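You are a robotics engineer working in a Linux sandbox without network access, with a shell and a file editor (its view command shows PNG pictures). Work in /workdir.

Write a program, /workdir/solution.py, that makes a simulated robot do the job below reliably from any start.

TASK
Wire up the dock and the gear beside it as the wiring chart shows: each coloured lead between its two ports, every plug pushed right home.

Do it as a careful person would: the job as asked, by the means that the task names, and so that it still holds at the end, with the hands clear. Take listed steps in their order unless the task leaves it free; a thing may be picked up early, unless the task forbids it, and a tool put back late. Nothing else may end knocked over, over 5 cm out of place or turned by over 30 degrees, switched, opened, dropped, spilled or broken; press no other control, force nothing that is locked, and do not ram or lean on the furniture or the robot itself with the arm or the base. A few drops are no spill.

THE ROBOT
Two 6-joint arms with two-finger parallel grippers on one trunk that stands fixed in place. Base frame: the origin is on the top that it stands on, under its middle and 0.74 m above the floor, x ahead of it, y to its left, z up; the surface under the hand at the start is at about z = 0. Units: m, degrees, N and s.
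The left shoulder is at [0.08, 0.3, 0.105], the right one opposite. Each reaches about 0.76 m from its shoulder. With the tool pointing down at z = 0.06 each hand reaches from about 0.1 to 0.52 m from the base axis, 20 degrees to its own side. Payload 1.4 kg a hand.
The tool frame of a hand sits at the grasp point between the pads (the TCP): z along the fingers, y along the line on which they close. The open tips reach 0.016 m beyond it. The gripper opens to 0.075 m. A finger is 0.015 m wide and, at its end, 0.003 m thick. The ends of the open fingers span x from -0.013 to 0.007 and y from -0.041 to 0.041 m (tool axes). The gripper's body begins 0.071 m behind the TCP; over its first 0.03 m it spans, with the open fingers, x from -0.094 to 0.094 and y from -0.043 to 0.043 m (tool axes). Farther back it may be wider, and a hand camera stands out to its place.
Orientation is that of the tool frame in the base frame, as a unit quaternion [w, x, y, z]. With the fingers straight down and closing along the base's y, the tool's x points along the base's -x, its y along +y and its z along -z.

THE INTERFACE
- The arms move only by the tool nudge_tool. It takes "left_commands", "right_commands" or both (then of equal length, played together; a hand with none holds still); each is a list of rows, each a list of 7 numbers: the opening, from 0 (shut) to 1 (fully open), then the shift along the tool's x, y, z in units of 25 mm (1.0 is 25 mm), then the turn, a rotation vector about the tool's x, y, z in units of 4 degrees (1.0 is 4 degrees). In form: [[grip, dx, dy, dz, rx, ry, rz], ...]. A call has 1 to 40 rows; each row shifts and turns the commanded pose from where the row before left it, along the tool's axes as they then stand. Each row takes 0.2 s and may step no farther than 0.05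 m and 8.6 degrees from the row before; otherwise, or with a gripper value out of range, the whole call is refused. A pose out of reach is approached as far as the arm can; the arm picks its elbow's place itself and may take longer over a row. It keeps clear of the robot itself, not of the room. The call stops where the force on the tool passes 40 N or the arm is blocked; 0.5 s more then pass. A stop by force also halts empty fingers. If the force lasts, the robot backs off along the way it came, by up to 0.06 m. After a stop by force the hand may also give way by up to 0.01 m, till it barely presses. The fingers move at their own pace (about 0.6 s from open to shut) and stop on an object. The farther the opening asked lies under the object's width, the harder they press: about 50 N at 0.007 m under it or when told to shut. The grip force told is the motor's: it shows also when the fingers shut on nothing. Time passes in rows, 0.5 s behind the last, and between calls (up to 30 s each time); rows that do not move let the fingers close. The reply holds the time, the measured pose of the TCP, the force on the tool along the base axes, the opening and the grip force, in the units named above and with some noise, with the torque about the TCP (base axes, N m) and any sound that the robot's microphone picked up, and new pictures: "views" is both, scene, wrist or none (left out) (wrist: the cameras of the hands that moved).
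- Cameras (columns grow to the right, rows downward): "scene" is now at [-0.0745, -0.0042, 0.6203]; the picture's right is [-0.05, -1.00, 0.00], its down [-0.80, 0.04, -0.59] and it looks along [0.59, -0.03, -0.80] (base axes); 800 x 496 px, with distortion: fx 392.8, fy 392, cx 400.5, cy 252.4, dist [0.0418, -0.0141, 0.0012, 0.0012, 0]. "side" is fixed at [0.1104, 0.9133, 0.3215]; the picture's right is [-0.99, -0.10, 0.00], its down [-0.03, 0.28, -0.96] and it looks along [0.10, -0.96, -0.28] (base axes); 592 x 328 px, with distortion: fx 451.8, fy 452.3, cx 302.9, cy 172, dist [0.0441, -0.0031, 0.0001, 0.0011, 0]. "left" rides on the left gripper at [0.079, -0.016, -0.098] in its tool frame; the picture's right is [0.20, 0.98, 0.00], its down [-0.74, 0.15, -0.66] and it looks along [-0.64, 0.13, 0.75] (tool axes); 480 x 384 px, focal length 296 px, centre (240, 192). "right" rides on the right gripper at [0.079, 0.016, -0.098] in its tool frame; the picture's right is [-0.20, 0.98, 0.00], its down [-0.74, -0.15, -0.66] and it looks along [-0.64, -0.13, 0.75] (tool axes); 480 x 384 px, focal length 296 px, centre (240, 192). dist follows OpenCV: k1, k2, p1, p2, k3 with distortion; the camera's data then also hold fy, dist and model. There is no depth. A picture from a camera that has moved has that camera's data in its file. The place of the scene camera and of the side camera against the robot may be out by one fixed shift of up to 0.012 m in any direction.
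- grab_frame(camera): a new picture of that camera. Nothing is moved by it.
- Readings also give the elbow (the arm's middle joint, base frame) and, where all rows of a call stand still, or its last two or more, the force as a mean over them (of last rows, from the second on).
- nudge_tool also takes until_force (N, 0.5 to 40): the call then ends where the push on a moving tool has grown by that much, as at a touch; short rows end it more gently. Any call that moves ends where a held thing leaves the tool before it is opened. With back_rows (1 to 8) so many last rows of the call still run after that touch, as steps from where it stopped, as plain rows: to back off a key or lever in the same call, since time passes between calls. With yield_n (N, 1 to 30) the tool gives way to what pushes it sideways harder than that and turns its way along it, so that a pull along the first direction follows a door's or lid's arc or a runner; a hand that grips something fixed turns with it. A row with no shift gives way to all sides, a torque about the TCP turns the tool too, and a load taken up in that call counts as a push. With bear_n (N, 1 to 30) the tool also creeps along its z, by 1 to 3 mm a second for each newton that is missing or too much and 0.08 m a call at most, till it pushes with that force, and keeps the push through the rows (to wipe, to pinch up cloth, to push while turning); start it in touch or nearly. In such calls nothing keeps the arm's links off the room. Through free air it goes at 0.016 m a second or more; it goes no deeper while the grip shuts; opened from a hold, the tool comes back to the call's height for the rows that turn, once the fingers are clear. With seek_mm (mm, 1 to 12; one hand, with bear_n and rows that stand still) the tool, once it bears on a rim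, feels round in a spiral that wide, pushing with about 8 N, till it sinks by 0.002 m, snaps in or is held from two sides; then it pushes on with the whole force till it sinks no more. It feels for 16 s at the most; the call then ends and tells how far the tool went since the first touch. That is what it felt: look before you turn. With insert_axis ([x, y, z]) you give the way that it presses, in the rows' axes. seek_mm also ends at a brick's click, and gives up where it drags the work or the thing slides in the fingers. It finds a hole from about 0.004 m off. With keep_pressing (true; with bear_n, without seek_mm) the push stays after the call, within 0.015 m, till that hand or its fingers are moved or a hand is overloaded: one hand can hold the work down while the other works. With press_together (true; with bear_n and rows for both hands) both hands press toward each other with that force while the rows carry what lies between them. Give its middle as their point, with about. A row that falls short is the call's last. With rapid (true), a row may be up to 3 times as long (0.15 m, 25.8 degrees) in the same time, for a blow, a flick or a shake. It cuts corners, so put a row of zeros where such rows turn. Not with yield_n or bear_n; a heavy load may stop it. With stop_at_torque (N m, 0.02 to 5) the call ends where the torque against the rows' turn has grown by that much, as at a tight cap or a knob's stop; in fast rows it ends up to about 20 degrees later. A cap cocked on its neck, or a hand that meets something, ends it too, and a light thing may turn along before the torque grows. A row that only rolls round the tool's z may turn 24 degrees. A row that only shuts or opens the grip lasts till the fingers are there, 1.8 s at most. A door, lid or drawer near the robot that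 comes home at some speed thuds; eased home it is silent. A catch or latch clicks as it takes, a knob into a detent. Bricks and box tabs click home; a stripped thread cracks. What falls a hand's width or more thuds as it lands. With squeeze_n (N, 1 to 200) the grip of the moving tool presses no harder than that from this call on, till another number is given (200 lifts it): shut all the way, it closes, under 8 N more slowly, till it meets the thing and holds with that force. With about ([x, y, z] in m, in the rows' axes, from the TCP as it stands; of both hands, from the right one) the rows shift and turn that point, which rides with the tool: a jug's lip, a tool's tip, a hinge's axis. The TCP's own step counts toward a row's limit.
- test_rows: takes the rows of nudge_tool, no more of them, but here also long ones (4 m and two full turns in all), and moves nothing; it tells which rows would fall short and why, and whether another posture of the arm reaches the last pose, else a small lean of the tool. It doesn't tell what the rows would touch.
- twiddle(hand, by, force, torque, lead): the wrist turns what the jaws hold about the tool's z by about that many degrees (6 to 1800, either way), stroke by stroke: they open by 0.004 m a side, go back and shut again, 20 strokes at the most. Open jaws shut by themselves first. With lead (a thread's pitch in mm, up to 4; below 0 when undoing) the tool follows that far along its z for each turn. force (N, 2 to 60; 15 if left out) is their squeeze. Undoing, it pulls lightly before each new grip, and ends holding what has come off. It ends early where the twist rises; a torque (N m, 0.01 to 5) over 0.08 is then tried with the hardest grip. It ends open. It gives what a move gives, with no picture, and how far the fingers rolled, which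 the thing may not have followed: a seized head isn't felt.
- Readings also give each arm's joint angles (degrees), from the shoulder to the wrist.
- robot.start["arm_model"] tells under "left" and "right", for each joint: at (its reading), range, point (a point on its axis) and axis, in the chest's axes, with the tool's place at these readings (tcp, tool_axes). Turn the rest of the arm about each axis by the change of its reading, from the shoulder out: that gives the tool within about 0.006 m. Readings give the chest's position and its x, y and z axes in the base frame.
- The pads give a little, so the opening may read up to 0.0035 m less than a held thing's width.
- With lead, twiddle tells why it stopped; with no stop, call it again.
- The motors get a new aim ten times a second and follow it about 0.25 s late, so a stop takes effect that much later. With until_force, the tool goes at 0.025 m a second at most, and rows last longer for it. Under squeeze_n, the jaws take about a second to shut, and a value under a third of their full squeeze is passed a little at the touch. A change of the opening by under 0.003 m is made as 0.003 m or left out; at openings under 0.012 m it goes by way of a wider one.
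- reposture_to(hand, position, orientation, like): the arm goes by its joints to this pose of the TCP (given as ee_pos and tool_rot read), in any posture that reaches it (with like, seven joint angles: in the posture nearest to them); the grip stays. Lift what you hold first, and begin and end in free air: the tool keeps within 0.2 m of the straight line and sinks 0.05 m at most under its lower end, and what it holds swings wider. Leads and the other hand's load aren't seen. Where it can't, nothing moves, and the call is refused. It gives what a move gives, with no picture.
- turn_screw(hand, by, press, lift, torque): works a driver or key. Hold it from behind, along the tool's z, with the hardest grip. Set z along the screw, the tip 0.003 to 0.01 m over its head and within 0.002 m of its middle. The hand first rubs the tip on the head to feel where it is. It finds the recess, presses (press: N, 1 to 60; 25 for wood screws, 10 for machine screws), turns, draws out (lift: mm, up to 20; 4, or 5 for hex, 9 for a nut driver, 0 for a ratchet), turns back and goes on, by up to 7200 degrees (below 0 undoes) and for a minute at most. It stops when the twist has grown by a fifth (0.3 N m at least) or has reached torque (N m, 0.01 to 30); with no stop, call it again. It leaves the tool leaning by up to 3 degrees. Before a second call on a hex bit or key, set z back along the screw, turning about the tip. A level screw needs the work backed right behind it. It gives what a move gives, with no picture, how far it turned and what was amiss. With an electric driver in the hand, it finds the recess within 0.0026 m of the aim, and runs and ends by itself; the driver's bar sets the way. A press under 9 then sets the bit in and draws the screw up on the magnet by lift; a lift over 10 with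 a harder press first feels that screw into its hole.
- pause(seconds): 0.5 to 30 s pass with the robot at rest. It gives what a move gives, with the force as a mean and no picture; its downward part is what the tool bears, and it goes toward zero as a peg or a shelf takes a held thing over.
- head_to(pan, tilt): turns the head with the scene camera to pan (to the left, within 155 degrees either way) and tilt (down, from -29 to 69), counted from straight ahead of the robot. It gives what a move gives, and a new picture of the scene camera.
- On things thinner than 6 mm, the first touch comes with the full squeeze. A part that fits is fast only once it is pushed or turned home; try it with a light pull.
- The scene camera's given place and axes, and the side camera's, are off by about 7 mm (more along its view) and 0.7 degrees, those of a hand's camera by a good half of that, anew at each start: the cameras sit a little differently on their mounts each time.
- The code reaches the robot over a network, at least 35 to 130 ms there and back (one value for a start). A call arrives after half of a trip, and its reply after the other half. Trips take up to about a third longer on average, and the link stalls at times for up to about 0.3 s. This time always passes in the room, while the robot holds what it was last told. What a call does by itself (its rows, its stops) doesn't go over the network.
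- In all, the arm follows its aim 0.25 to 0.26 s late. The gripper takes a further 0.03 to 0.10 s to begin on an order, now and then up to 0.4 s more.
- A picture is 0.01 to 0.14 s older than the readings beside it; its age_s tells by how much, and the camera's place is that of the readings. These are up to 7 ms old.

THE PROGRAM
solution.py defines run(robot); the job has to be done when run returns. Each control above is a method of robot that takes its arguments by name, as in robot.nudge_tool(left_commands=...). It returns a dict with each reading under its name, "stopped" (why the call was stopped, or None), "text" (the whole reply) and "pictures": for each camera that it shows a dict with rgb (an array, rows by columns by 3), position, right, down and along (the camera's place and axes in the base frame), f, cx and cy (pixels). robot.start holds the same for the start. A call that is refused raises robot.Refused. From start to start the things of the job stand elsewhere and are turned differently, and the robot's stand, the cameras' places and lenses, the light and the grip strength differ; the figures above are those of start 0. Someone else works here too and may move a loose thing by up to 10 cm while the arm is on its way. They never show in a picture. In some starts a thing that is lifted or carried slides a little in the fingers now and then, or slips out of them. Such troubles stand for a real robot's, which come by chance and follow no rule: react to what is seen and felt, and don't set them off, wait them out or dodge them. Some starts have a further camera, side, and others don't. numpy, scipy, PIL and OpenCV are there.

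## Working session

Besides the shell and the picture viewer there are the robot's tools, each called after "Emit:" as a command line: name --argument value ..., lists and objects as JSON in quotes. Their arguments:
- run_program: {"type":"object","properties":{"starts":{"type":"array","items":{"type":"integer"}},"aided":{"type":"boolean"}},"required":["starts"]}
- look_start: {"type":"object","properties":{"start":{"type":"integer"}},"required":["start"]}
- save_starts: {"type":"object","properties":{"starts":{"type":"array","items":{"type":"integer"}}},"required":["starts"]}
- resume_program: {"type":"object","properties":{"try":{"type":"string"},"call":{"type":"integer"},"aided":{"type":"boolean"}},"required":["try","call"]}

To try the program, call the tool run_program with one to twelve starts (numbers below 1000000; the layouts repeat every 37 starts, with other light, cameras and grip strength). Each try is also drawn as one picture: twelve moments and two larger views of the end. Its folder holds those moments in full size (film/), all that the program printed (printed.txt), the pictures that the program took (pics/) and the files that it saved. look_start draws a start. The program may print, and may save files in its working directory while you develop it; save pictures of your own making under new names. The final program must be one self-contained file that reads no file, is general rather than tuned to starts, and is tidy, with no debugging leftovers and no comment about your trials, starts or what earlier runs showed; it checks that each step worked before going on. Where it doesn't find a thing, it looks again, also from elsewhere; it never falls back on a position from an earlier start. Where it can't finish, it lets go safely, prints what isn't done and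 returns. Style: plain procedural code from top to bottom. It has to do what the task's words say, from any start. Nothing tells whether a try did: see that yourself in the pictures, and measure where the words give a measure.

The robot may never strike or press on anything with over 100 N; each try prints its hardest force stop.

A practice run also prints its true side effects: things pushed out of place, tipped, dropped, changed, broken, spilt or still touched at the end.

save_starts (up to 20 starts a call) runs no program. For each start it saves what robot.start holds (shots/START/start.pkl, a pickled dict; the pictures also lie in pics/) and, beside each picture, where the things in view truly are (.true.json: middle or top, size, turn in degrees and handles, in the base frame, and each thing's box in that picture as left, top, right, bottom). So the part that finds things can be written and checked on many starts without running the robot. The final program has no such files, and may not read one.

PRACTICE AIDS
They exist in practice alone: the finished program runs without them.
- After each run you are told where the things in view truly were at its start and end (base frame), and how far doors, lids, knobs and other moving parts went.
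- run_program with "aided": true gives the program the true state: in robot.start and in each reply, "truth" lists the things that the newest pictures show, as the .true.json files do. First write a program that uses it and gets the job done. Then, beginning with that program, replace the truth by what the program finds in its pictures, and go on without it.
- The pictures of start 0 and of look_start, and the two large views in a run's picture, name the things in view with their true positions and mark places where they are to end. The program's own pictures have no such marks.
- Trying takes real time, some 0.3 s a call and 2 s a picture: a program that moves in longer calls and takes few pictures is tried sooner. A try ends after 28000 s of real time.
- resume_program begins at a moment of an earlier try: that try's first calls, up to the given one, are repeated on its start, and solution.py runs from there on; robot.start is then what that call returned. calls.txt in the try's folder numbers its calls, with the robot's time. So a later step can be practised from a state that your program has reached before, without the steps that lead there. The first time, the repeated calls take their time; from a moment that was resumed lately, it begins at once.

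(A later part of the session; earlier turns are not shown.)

```bash
cd /workdir; ls; wc -l src/*.py; cat mk mkfinal
```

```text
an
dev
lg
mk
mkfinal
old
pics
runs
shots
solution.py
src
start0
v
     9 src/a_head.py
    82 src/b_geom.py
    62 src/c_arm.py
   129 src/d_row.py
    31 src/d_scene.py
    67 src/e_cal.py
    91 src/f_room.py
    43 src/g_finger.py
   106 src/h_plug.py
   138 src/i_move.py
   185 src/j_find.py
   124 src/k_ready.py
    90 src/l_plan.py
   178 src/m_take.py
   270 src/n_insert.py
   186 src/o_run.py
    14 src/p_main.py
    10 src/t1.py
     5 src/t2.py
    12 src/t3.py
    14 src/t4.py
     6 src/t5.py
    22 src/t6.py
    36 src/x_dbg.py
    41 src/y_trace.py
  1951 total
#!/bin/bash
cd /workdir/src; cat [a-w]_*.py x_dbg.py y_trace.py $1 > ../solution.py
#!/bin/bash
cd /workdir/src; cat [a-w]_*.py > ../solution.py
```

```bash
cd /workdir; cat src/n_insert.py src/o_run.py src/p_main.py
```

```text
# ---------------------------------------------------------------- plugging in
# S['load'] holds a held plug's pose in the tool's frame.
# S['skew'] takes the hand's pose as its joints read to its pose as its camera last saw it against the fronts.

PLAY = np.array([.004, .008, .008, .026, .024, .02])  # a joint follows its order evenly once it has run this far one way
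FLEX = .0012  # how much deeper the plug's end reads under a light push
SUNK = .0036  # it reads deeper than this under a firm push only if it is in the socket
PECKS = ((0, .3), (0, -.7), (0, 1.3), (0, -1.7), (0, 2.3), (1.1, .3), (-1.1, .3), (0, -2.7), (0, 3.3), (1.1, -.9), (-1.1, -.9), (1.1, 1.5), (-1.1, 1.5))


def correct_by_sight(hand):
    """Renews the skew from the hand's newest picture; true if the fronts were found in it."""
    fix = find_fronts(S['pic'][hand], S['skew'] @ camera(hand), 2)
    if fix:
        S['skew'] = fix['C'] @ inv(camera(hand))
    return fix is not None


def rear_rise(hand, colour):
    """How much higher than thought the held plug's rear edge shows in the hand's newest picture; None if it doesn't show."""
    pic, size = S['pic'][hand], plug_size(colour)
    ys, zs = np.linspace(-1, 1, 15) * (size[1] / 2 - .0016), np.arange(.007, -.007, -.0001)
    points = [(ROUNDING - size[0], y, z - size[2] / 2) for y in ys for z in zs]
    pixels = project(pic, S['mount'][hand], apply(S['load'][hand], points))
    shown = cv2.remap(colour_maps(pic)[colour], np.float32(pixels)[None], None, cv2.INTER_LINEAR).reshape(len(ys), -1)
    hidden = sample(finger_mask(hand, True), pixels).reshape(len(ys), -1)
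    edges = []
    for line, behind in zip(shown, hidden):
        drops = [n for n in np.flatnonzero((line[:-1] > .5) & (line[1:] <= .5)) if 15 <= n < len(zs) - 15]
        edges += [zs[n] for n in drops if line[n - 15:n].mean() > .7 and line[n:n + 15].mean() < .3 and not behind[n - 5:n + 5].any()][:1]
    edges = np.array(edges)
    support = (abs(edges[:, None] - edges) < .0003).sum(1)
    return None if support.max(initial=0) < 2 else float(np.median(edges[abs(edges - edges[support.argmax()]) < .0003]))


def tip_place(hand, port):
    """Where the end of the held plug is, counted from the middle of the port's mouth."""
    return apply(inv(port_pose(port)) @ S['skew'] @ tool(hand) @ S['load'][hand], [PLUGS[PORTS[port][2]][3], 0, 0])


def tip_joints(hand, port, x, y, z):
    """The joint readings that put the end of the held plug at this place."""
    P = inv(S['skew']) @ port_pose(port, x - PLUGS[PORTS[port][2]][3], y, z)
    q = joints_for(hand, P @ inv(S['load'][hand]), S['q'][hand], -3)
    return S['q'][hand] if q is None else q


def press(hand, port, push, q=None, **options):
    """Orders the soft joints so far beyond q that the plug's end pushes into the port with this force; gives its depth."""
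    q = S['q'][hand] if q is None else q
    T, axes, points = forward(S['arm'][hand], q)
    lever = jacobian(axes, points, apply(T @ S['load'][hand], [PLUGS[PORTS[port][2]][3], 0, 0]))[0]
    follow(hand, [q + lever * push / STIFFNESS], **options)
    return tip_place(hand, port)[0]


def line_up(hand, port, x, y, z, look=False):
    """Brings the plug's end near this place, with every joint running the way that it will run into the port."""
    near, far = tip_joints(hand, port, x, y, z), tip_joints(hand, port, x - .005, y, z)
    follow(hand, [far + np.sign(far - near) * PLAY, near], hold=1, look=look)
    if look:
        correct_by_sight(hand)


def advance(hand, port, depths, y, z):
    """Goes on through these depths, allowing for the present lag of the joints."""
    lag = S['aim'][hand] - S['q'][hand]
    follow(hand, [tip_joints(hand, port, x, y, z) + lag for x in depths], hold=1)


def slide_load(hand, by):
    """Takes the held plug to stand out farther by so much, along the line on which the camera sees its rear edge."""
    ray = apply(S['load'][hand], [-.026, 0, -.006]) - S['mount'][hand][:3, 3]
    S['load'][hand] = shifted(S['load'][hand], *ray * by / (ray @ S['load'][hand][:3, 0]))


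def feel_front(hand, port):
    """Presses the plug's end on the front above the socket, and so learns how far the plug stands out of the fingers; true if it met the front."""
    for _ in range(2):
        line_up(hand, port, -.007, 0, .006, look=True)
        depth, push = press(hand, port, 5), 5
        for _ in range(6):
            gain = press(hand, port, push) - depth
            depth += gain
            if push == 8 and gain < .0012:
                draw_back(hand, port, depth - .005)
                slide_load(hand, FLEX - depth)
                return True
            if gain > .004 and tip_place(hand, port)[2] > .02:
                break
            push = 5 if gain > .004 else 8
        slide_load(hand, -depth)
    return False


def peck(hand, port, y, z, look=False):
    """Sets the plug's end straight against this place of the front and presses lightly; true if it may be in the socket."""
    line_up(hand, port, -.004, y, z, look)
    advance(hand, port, [-.003, -.0015], y, z)
    advance(hand, port, [-.0005, .001, .0025], y, z)
    return press(hand, port, 8) > FLEX + .0004


def draw_back(hand, port, x):
    """Eases off the push, and draws the plug's end straight back to this depth."""
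    at = tip_place(hand, port)
    follow(hand, [tip_joints(hand, port, depth, at[1], at[2]) for depth in (at[0] - .002, x)], step=.008)


def astray(hand, port):
    """True if the hand has gone where it couldn't with the plug's end in the socket."""
    x, y, z = tip_place(hand, port)
    return x > PLUGS[PORTS[port][2]][3] + .01 or np.hypot(y, z) > .011


def push_home(hand, port):
    """Pushes the plug in harder and harder till it snaps, and then eases off; true if it snapped."""
    across, snaps = tip_place(hand, port)[1:], S['snaps']
    for push in (10, 13, 16, 19, 21, 22, 23):
        depth = press(hand, port, push, tip_joints(hand, port, tip_place(hand, port)[0], *across))
        if S['snaps'] > snaps:
            S['snapped'].add(port)
            break
        if push == 13 and depth < SUNK or astray(hand, port):
            return False
    for push, back in ((15, 0), (4, .002), (0, 0)):
        press(hand, port, push, tip_joints(hand, port, tip_place(hand, port)[0] - back, *across))
    return S['snaps'] > snaps


def push_anew(hand, port, depth):
    """Takes a fresh, square grip on a plug whose end stands this deep in the port, and pushes it home; true if it snapped."""
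    follow(hand, [], PLUGS[PORTS[port][2]][1] + .01, hold=3)
    line_up(hand, port, depth - .003, 0, 0)
    advance(hand, port, [depth - .002, depth - .001], 0, 0)
    advance(hand, port, [depth], 0, 0)
    follow(hand, [], 0, hold=4)
    return fits(opening(hand), PLUGS[PORTS[port][2]][1]) and push_home(hand, port)


def insert(hand, port):
    """Pecks round the socket's place till the plug's end sinks in, and pushes the plug home; true if it snapped."""
    stops = S['stops']
    if not feel_front(hand, port):
        return False
    for n, (y, z) in enumerate(PECKS):
        if S['stops'] > stops:
            return False
        if peck(hand, port, y / 1000, z / 1000, look=not n) and push_home(hand, port):
            return True
        if tip_place(hand, port)[0] > .004:
            break
        draw_back(hand, port, -.004)
    for _ in range(2):
        depth = tip_place(hand, port)[0]
        if depth > .004 and not astray(hand, port) and push_anew(hand, port, min(depth, PLUGS[PORTS[port][2]][3] - .001)):
            return True
    return False


def plug_in(hand, colour, port):
    """Takes the plug that the hand holds to the port and pushes it home; true if it went in."""
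    size = plug_size(colour)
    before = port_pose(port, -.07, 0, .022) @ inv(S['load'][hand])
    views = [frame(before[:3, 3] + [back, 0, 0], tool_rot(0, tilt)) for tilt in (22, 30, 38) for back in (0, -.02)]
    if not any(travel(hand, reachable(hand, T, size[1], .008), look=True) for T in views) or not fits(opening(hand), size[1]):
        return False
    sight_row(hand)
    anchor(hand)
    rise = rear_rise(hand, colour) or .0005
    S['load'][hand] = S['load'][hand] @ frame([0, 0, rise])
    slide_load(hand, .0015 + 4 * max(0, rise - .001))
    if not can_insert(hand, port, S['load'][hand], size[1], .001):
        return False
    S['skew'] = np.eye(4)
    slide(hand, port_pose(port, -size[3] - .02, 0, .01) @ inv(S['load'][hand]))
    if insert(hand, port):
        return True
    draw_back(hand, port, -.025)
    return False


def leave_plug(hand, port):
    """Opens the fingers round a plug that is in, and draws them away."""
    S['load'].pop(hand, None)
    follow(hand, [], PLUGS[PORTS[port][2]][1] + .008, hold=3)
    slide(hand, tool(hand) @ frame([0, 0, -.04]), step=.015)
    S['home'].add(port)


# ---------------------------------------------------------------- checking the ports

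def colour_of(port):
    return next(colour for colour in COLOURS if port in S['wiring'][colour])


def hand_for(port):
    return min(HANDS, key=lambda hand: abs(S['arm'][hand]['points'][0, 1] - PORTS[port][3]))


def standing_out(hand, port):
    """How far the plug in this port stands out from its seat in the hand's newest picture: infinite if the port is empty, None if unclear."""
    pic, C, colour = S['pic'][hand], S['skew'] @ camera(hand), colour_of(port)
    gray = cv2.cvtColor(pic['rgb'], cv2.COLOR_RGB2GRAY).astype(np.float32)
    empty = any(MARKS[int(found[0])][2] == port and found[3] == PORT_Z for found in match_marks(pic, gray, C, .002, 1, .75))
    rear = apply(port_pose(port), [(x, y, 0) for x in np.arange(-.036, -.024, .001) for y in (-.002, 0, .002)])
    if empty or sample(colour_maps(pic)[colour], project(pic, C, rear)).mean() < .5:
        return np.inf if empty or port not in S['snapped'] else None
    front = project(pic, C, [(0, PORTS[port][3] + y, z) for y in (-.03, .03) for z in (0 if colour == 'black' else .022, .08)])
    mirrored = outline_mask(gray.shape, [front]) > 0
    fit = fit_plug(pic, C, colour, port_pose(port, -.002), (.005, .001, .0003, 0, .01, .04), mirrored | finger_mask(hand))
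    return -fit['P'][0, 3] if fit else .002


def look_at_port(port, again=False):
    """How far the plug in this port stands out, as a hand's camera sees it from above; None if it gets no good view."""
    hand = hand_for(port)
    park(HANDS[hand == 'left'])
    stances = ((-.055, .075, 0), (-.06, .09, 0), (-.07, .105, 0), (-.07, .08, 10), (-.08, .09, 20), (-.09, .07, 25), (-.11, .08, 35))
    for (x, z, tilt), yaw in product(stances, (20, -20) if again else (0,)):
        T = frame([0, PORTS[port][3], z], about(2, yaw)) @ frame([x, 0, 0], tool_rot(0, tilt))
        if travel(hand, reachable(hand, T, OPEN, .008), OPEN, look=True):
            fix = sight_row(hand)
            if fix:
                S['skew'] = fix['C'] @ inv(camera(hand))
                return standing_out(hand, port)
    return None


def press_again(port, out, view):
    """Grips the plug just seen to stand out so far, and pushes it home; one that is far out and won't go in is laid on the desk."""
    hand, size = hand_for(port), PLUGS[PORTS[port][2]]
    P, width, out = lying((0, 0), 0, size), size[1] + .01, np.clip(out, .001, size[3] - .003)
    was_home = port in S['home']
    S['home'].discard(port)
    for tilt, back in GRIPS:
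        load = inv(grip_pose(P, width, back, tilt)) @ P
        T = port_pose(port, -out - .003) @ inv(load)
        if can_insert(hand, port, load, width, .002) and travel(hand, joints_for(hand, T @ frame([0, 0, -.035])), width):
            anchor(hand)
            slide(hand, T, step=.012)
            S['load'][hand] = load
            if push_anew(hand, port, size[3] - out) or out < .004 or port in S['snapped']:
                leave_plug(hand, port)
            else:
                draw_back(hand, port, -.025)
                put_away(hand, colour_of(port), view)
            return
    if was_home:
        S['home'].add(port)


def check_ports(ports, view):
    """Takes note of plugs that have come out and presses those that stand out, and then looks again, since that may disturb others."""
    pressed = set()
    for _ in range(3):
        before, S['popped'] = len(pressed), False
        for port in ports:
            out, most = look_at_port(port), .003 if port in S['snapped'] else .0018
            if out is not None and most < out and (out < np.inf or port in S['home']):
                out = min(out, look_at_port(port, True) or out)
            if out == np.inf:
                S['home'].discard(port)
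            elif out is not None and port not in pressed and (out > most or port not in S['home']):
                pressed.add(port)
                press_again(port, out, view)
        if len(pressed) == before and not S['popped']:
            break


# ---------------------------------------------------------------- the job
# S['misses'] lists the tries that failed, each by the lead's colour, the place and the hand.
# S['absent'] lists the colours and places where a close look showed no plug.

def best_hand(plug):
    """The hand that can plug it in directly, or else after a change of grip, or else one that can at least move it."""
    colour, P = plug['colour'], plug['P']

    def effort(hand):
        steps = (0, .15, .4, .8)[steps_needed(hand, plug, P)]
        reach = np.linalg.norm((P[:3, 3] - S['arm'][hand]['points'][0])[:2])
        across = min(abs(PORTS[port][3] - S['arm'][hand]['points'][0, 1]) for port in plug['ports'])
        failed = sum(miss[0] == colour and miss[2] == hand for miss in S['misses'])
        return steps + .3 * abs(reach - .27) + 3 * max(0, reach - .48) + .4 * across + .1 * failed
    return min(HANDS, key=effort)


def pick_up(plug, view):
    """Gets the plug into a hand, ready for its port, after moving it to a handier place if need be; gives that plan, or None."""
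    size, drags, fumble = plug_size(plug['colour']), 0, None
    passes = sum(miss[0] == plug['colour'] for miss in S['misses'])
    for _ in range(7):
        hand = S['last hand'] = best_hand(plug)
        park(HANDS[hand == 'left'])
        plug = look_closely(hand, plug)
        if plug is None:
            return None
        crossed_at, crowd = max([back for back in crossings(plug) if back < .07], default=None), crowding(plug)
        plug['P'] = rolled_pose(plug, fumble) if fumble else plug['P']
        crossed, crowded, rolled = crossed_at is not None, crowd > 25, abs(roll_of(plug['P'])) > 1
        stuck, fumble = crossed or crowd > 130 or fumble is not None and not rolled, None
        P = drag_cord(hand, plug, view, max(crossed_at or 0, 0)) if stuck and drags < 2 else None
        if P is not None:
            plug, drags = dict(plug, P=P), drags + 1
            continue
        P, plan = plug['P'], next(direct_plans(plug, plug['P'], [hand]), None)
        steps = regrip_plan(hand, plug, view, crossed, crowded) if (crossed or crowded or not plan) and not rolled else None
        if steps:
            held, (P, plan) = take_in_two_grips(hand, plug, *steps), steps[2:]
        elif plan:
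            held = take(hand, plan['T'], plan['width'])
        else:
            P, passes = pass_on(hand, plug, view, passes), passes + 1
            P = drag_cord(hand, plug, view, 0) if P is None else P
            if P is None:
                return None
            plug = dict(plug, P=P)
            continue
        if fits(held, size[1]):
            S['load'][hand] = gripped(tool(hand), P)
            slide(hand, over(plan['T'], .04))
            return plan
        let_go(hand, plan['width'])
        plug = dict(plug, P=lying(middle(P if held else plug['P']), heading((P if held else plug['P'])[:, 0]), size))
        fumble = 0 if held is None else held if held > .008 else None
    return None


def wire(plug, view):
    """Gets one plug into a free port of its lead; true if it went in."""
    plan = pick_up(plug, view)
    if plan is None:
        return False
    hand, port = plan['hand'], plan['port']
    if plug_in(hand, plug['colour'], port):
        leave_plug(hand, port)
        return True
    lost = opening(hand) < .008
    put_away(hand, plug['colour'], view)
    if lost:
        check_ports([port], view)
    return port in S['home']


def ports_for(plug, plugs):
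    """The ports that this plug may go to: of two plugs side by side the left one takes the left port, or the cord would loop."""
    ports, P = free_ports(plug['colour']), plug['P']
    mates = [inv(P) @ other['P'] for other in plugs if other['colour'] == plug['colour'] and other is not plug and other['sure'] > .5]
    mates = [M for M in mates if M[0, 0] > .3 and np.linalg.norm(M[:2, 3]) < .16]
    return [ports[int(mates[0][1, 3] > 0)]] if mates and len(ports) == 2 else ports


def noted(notes, plug):
    return sum(note[0] == plug['colour'] and np.linalg.norm(note[1] - middle(plug['P'])) < .025 for note in notes)


def choose_plug(view):
    """The plug to do next: of a lead that is begun, or else of one that will not come to lie on other plugs, from the right."""
    plugs = [plug for colour in COLOURS if free_ports(colour) for plug in find_plugs(view, colour)[:len(free_ports(colour)) + 1]]
    plugs = [plug for plug in plugs if plug['sure'] > .45]
    for plug in plugs:
        plug['ports'] = ports_for(plug, plugs)

    def rank(plug):
        colour = plug['colour']
        left, right = (PORTS[port][3] for port in S['wiring'][colour])
        x, y = np.reshape([middle(other['P'])[:2] for other in plugs if other['colour'] != colour and other['sure'] > .5], (-1, 2)).T
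        buried = .1 * (right - .02 < y) * (y < left + .02) * (x > -.25) + .25 * (np.minimum(abs(y - left), abs(y - right)) < .06) * (x > -.11)
        failed = .06 * sum(miss[0] == colour for miss in S['misses']) + .3 * noted(S['misses'], plug)
        return (failed + buried.sum() + .25 * (left + right) - .3 * (len(free_ports(colour)) == 1)
                - .1 * middle(plug['P'])[0] + .02 * len(plug['ports']) + max(0, .6 - plug['sure']) * 2)
    return min([plug for plug in plugs if noted(S['absent'], plug) < 2], key=rank, default=None)


def hand_near(place):
    hand = min(HANDS, key=lambda hand: abs(np.linalg.norm(place[:2] - S['arm'][hand]['points'][0, :2]) - .28))
    park(HANDS[hand == 'left'])
    return hand


def cord_in_view(view, colour, start, ahead, steps):
    """The cord from this point on in this direction, as far as it can be seen."""
    cord, marks = trace_cord(view, colour, frame(np.r_[start, 0], about(2, heading(-ahead))) @ frame([.038, 0, 0]), steps)
    clear = (marks > .15) & ~sample(view['hidden'], project(view['pic'], view['C'], np.insert(cord, 2, .003, axis=1)))
    seen = np.r_[0, np.flatnonzero(clear[1:] & clear[:-1]) + 1]
    end = seen[np.r_[np.diff(seen) > 7, True].argmax()] + 1
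    return cord[:end], marks[:end]


def follow_lead(colour, view):
    """Follows the cord from the lead's plug that is in; where it runs out of sight, draws its end out. Gives the plug to go for, or None."""
    for port in S['home'].intersection(S['wiring'][colour]):
        eye, rear = view['C'][:3, 3], apply(port_pose(port), [-.038, 0, 0])
        far, _ = cord_in_view(view, colour, (eye + (rear - eye) * eye[2] / (eye[2] - rear[2]))[:2], np.array([-1, 0]), 48)
        for n in range(len(far) - 8, 5, -5):
            hand, ahead = hand_near(far[n]), far[n] - far[n - 2]
            close = look_at(hand, np.r_[far[n], 0], heading(ahead), 0, .02)
            if close:
                break
        else:
            return None
        for plug in find_plugs(close, colour):
            if plug['sure'] > .5 and not noted(S['absent'], plug):
                return plug
        starts = [far[n - 4] + shift * np.array([-ahead[1], ahead[0]]) for shift in (0, .5, -.5)]
        cord, marks = max([cord_in_view(close, colour, start, far[n - 2] - far[n - 4], 18) for start in starts], key=lambda trace: trace[1].sum())
        if len(cord) > 5:
            plug = dict(colour=colour, P=lying(cord[-1] + (cord[-1] - cord[-4]), heading(cord[-1] - cord[-4]), plug_size(colour)), view=close)
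            P = drag_cord(hand, dict(plug, cord=cord[::-1], marks=marks[::-1]), view, .04)
            return None if P is None else dict(plug, P=P)
    return None


def search_desk(colour, view):
    """Looks over the desk with the hands' cameras for a plug that the scene camera can't make out, the likeliest places first."""
    shown = desk_map(view, colour) * view['seen']
    chance = cv2.GaussianBlur(shown, (0, 0), .006 / view['cell']) + .12 * (1 - view['seen'])
    places = view['low'] + np.moveaxis(np.indices(chance.shape), 0, 2) * view['cell']
    chance[(places[..., 0] > -.04) | (places[..., 0] < -.38) | (abs(places[..., 1]) > .56)] = -1
    while chance.max() >= 0:
        place = places[np.unravel_index(chance.argmax(), chance.shape)]
        chance[np.linalg.norm(places - place, axis=2) < .12] = -1
        hand = hand_near(place)
        close = look_at(hand, np.r_[place, 0], 0, len(S['misses']), .04)
        for plug in find_plugs(close, colour) if close else ():
            found = plug['sure'] > .45 and noted(S['absent'], plug) < 2 and look_closely(hand, plug)
            if found:
                return found
    return None


def wire_all(rounds=45):
    S['misses'], S['absent'], variant = [], [], 0
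    for _ in range(rounds):
        view = desk_view(variant)
        if S['popped'] or len(S['home']) == len(PORTS):
            check_ports(sorted(S['home']), view)
            if len(S['home']) == len(PORTS):
                return
            view = desk_view(variant)
        plug = choose_plug(view)
        if plug is None and variant:
            colours = [colour for colour in COLOURS if free_ports(colour)]
            colour = colours[variant % len(colours)]
            plug = variant % 3 and follow_lead(colour, view) or search_desk(colour, view)
            if plug:
                plug['ports'] = free_ports(colour)
            else:
                check_ports(range(len(PORTS)), view)
        if plug and wire(plug, view):
            variant = 0
        else:
            variant += 1
            S['misses'] += [(plug['colour'], middle(plug['P']), S['last hand'])] if plug else []


def run(robot):
    begin(robot)
    trouble = get_ready()
    if trouble:
        print('Nothing is wired:', trouble)
    else:
        wire_all()
        for port, (device, label, *_) in enumerate(PORTS):
            if port not in S['home']:
                print(f'Not done: the {colour_of(port)} lead is not in the {label} port of the {device}')
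    for hand in HANDS:
        park(hand)
```

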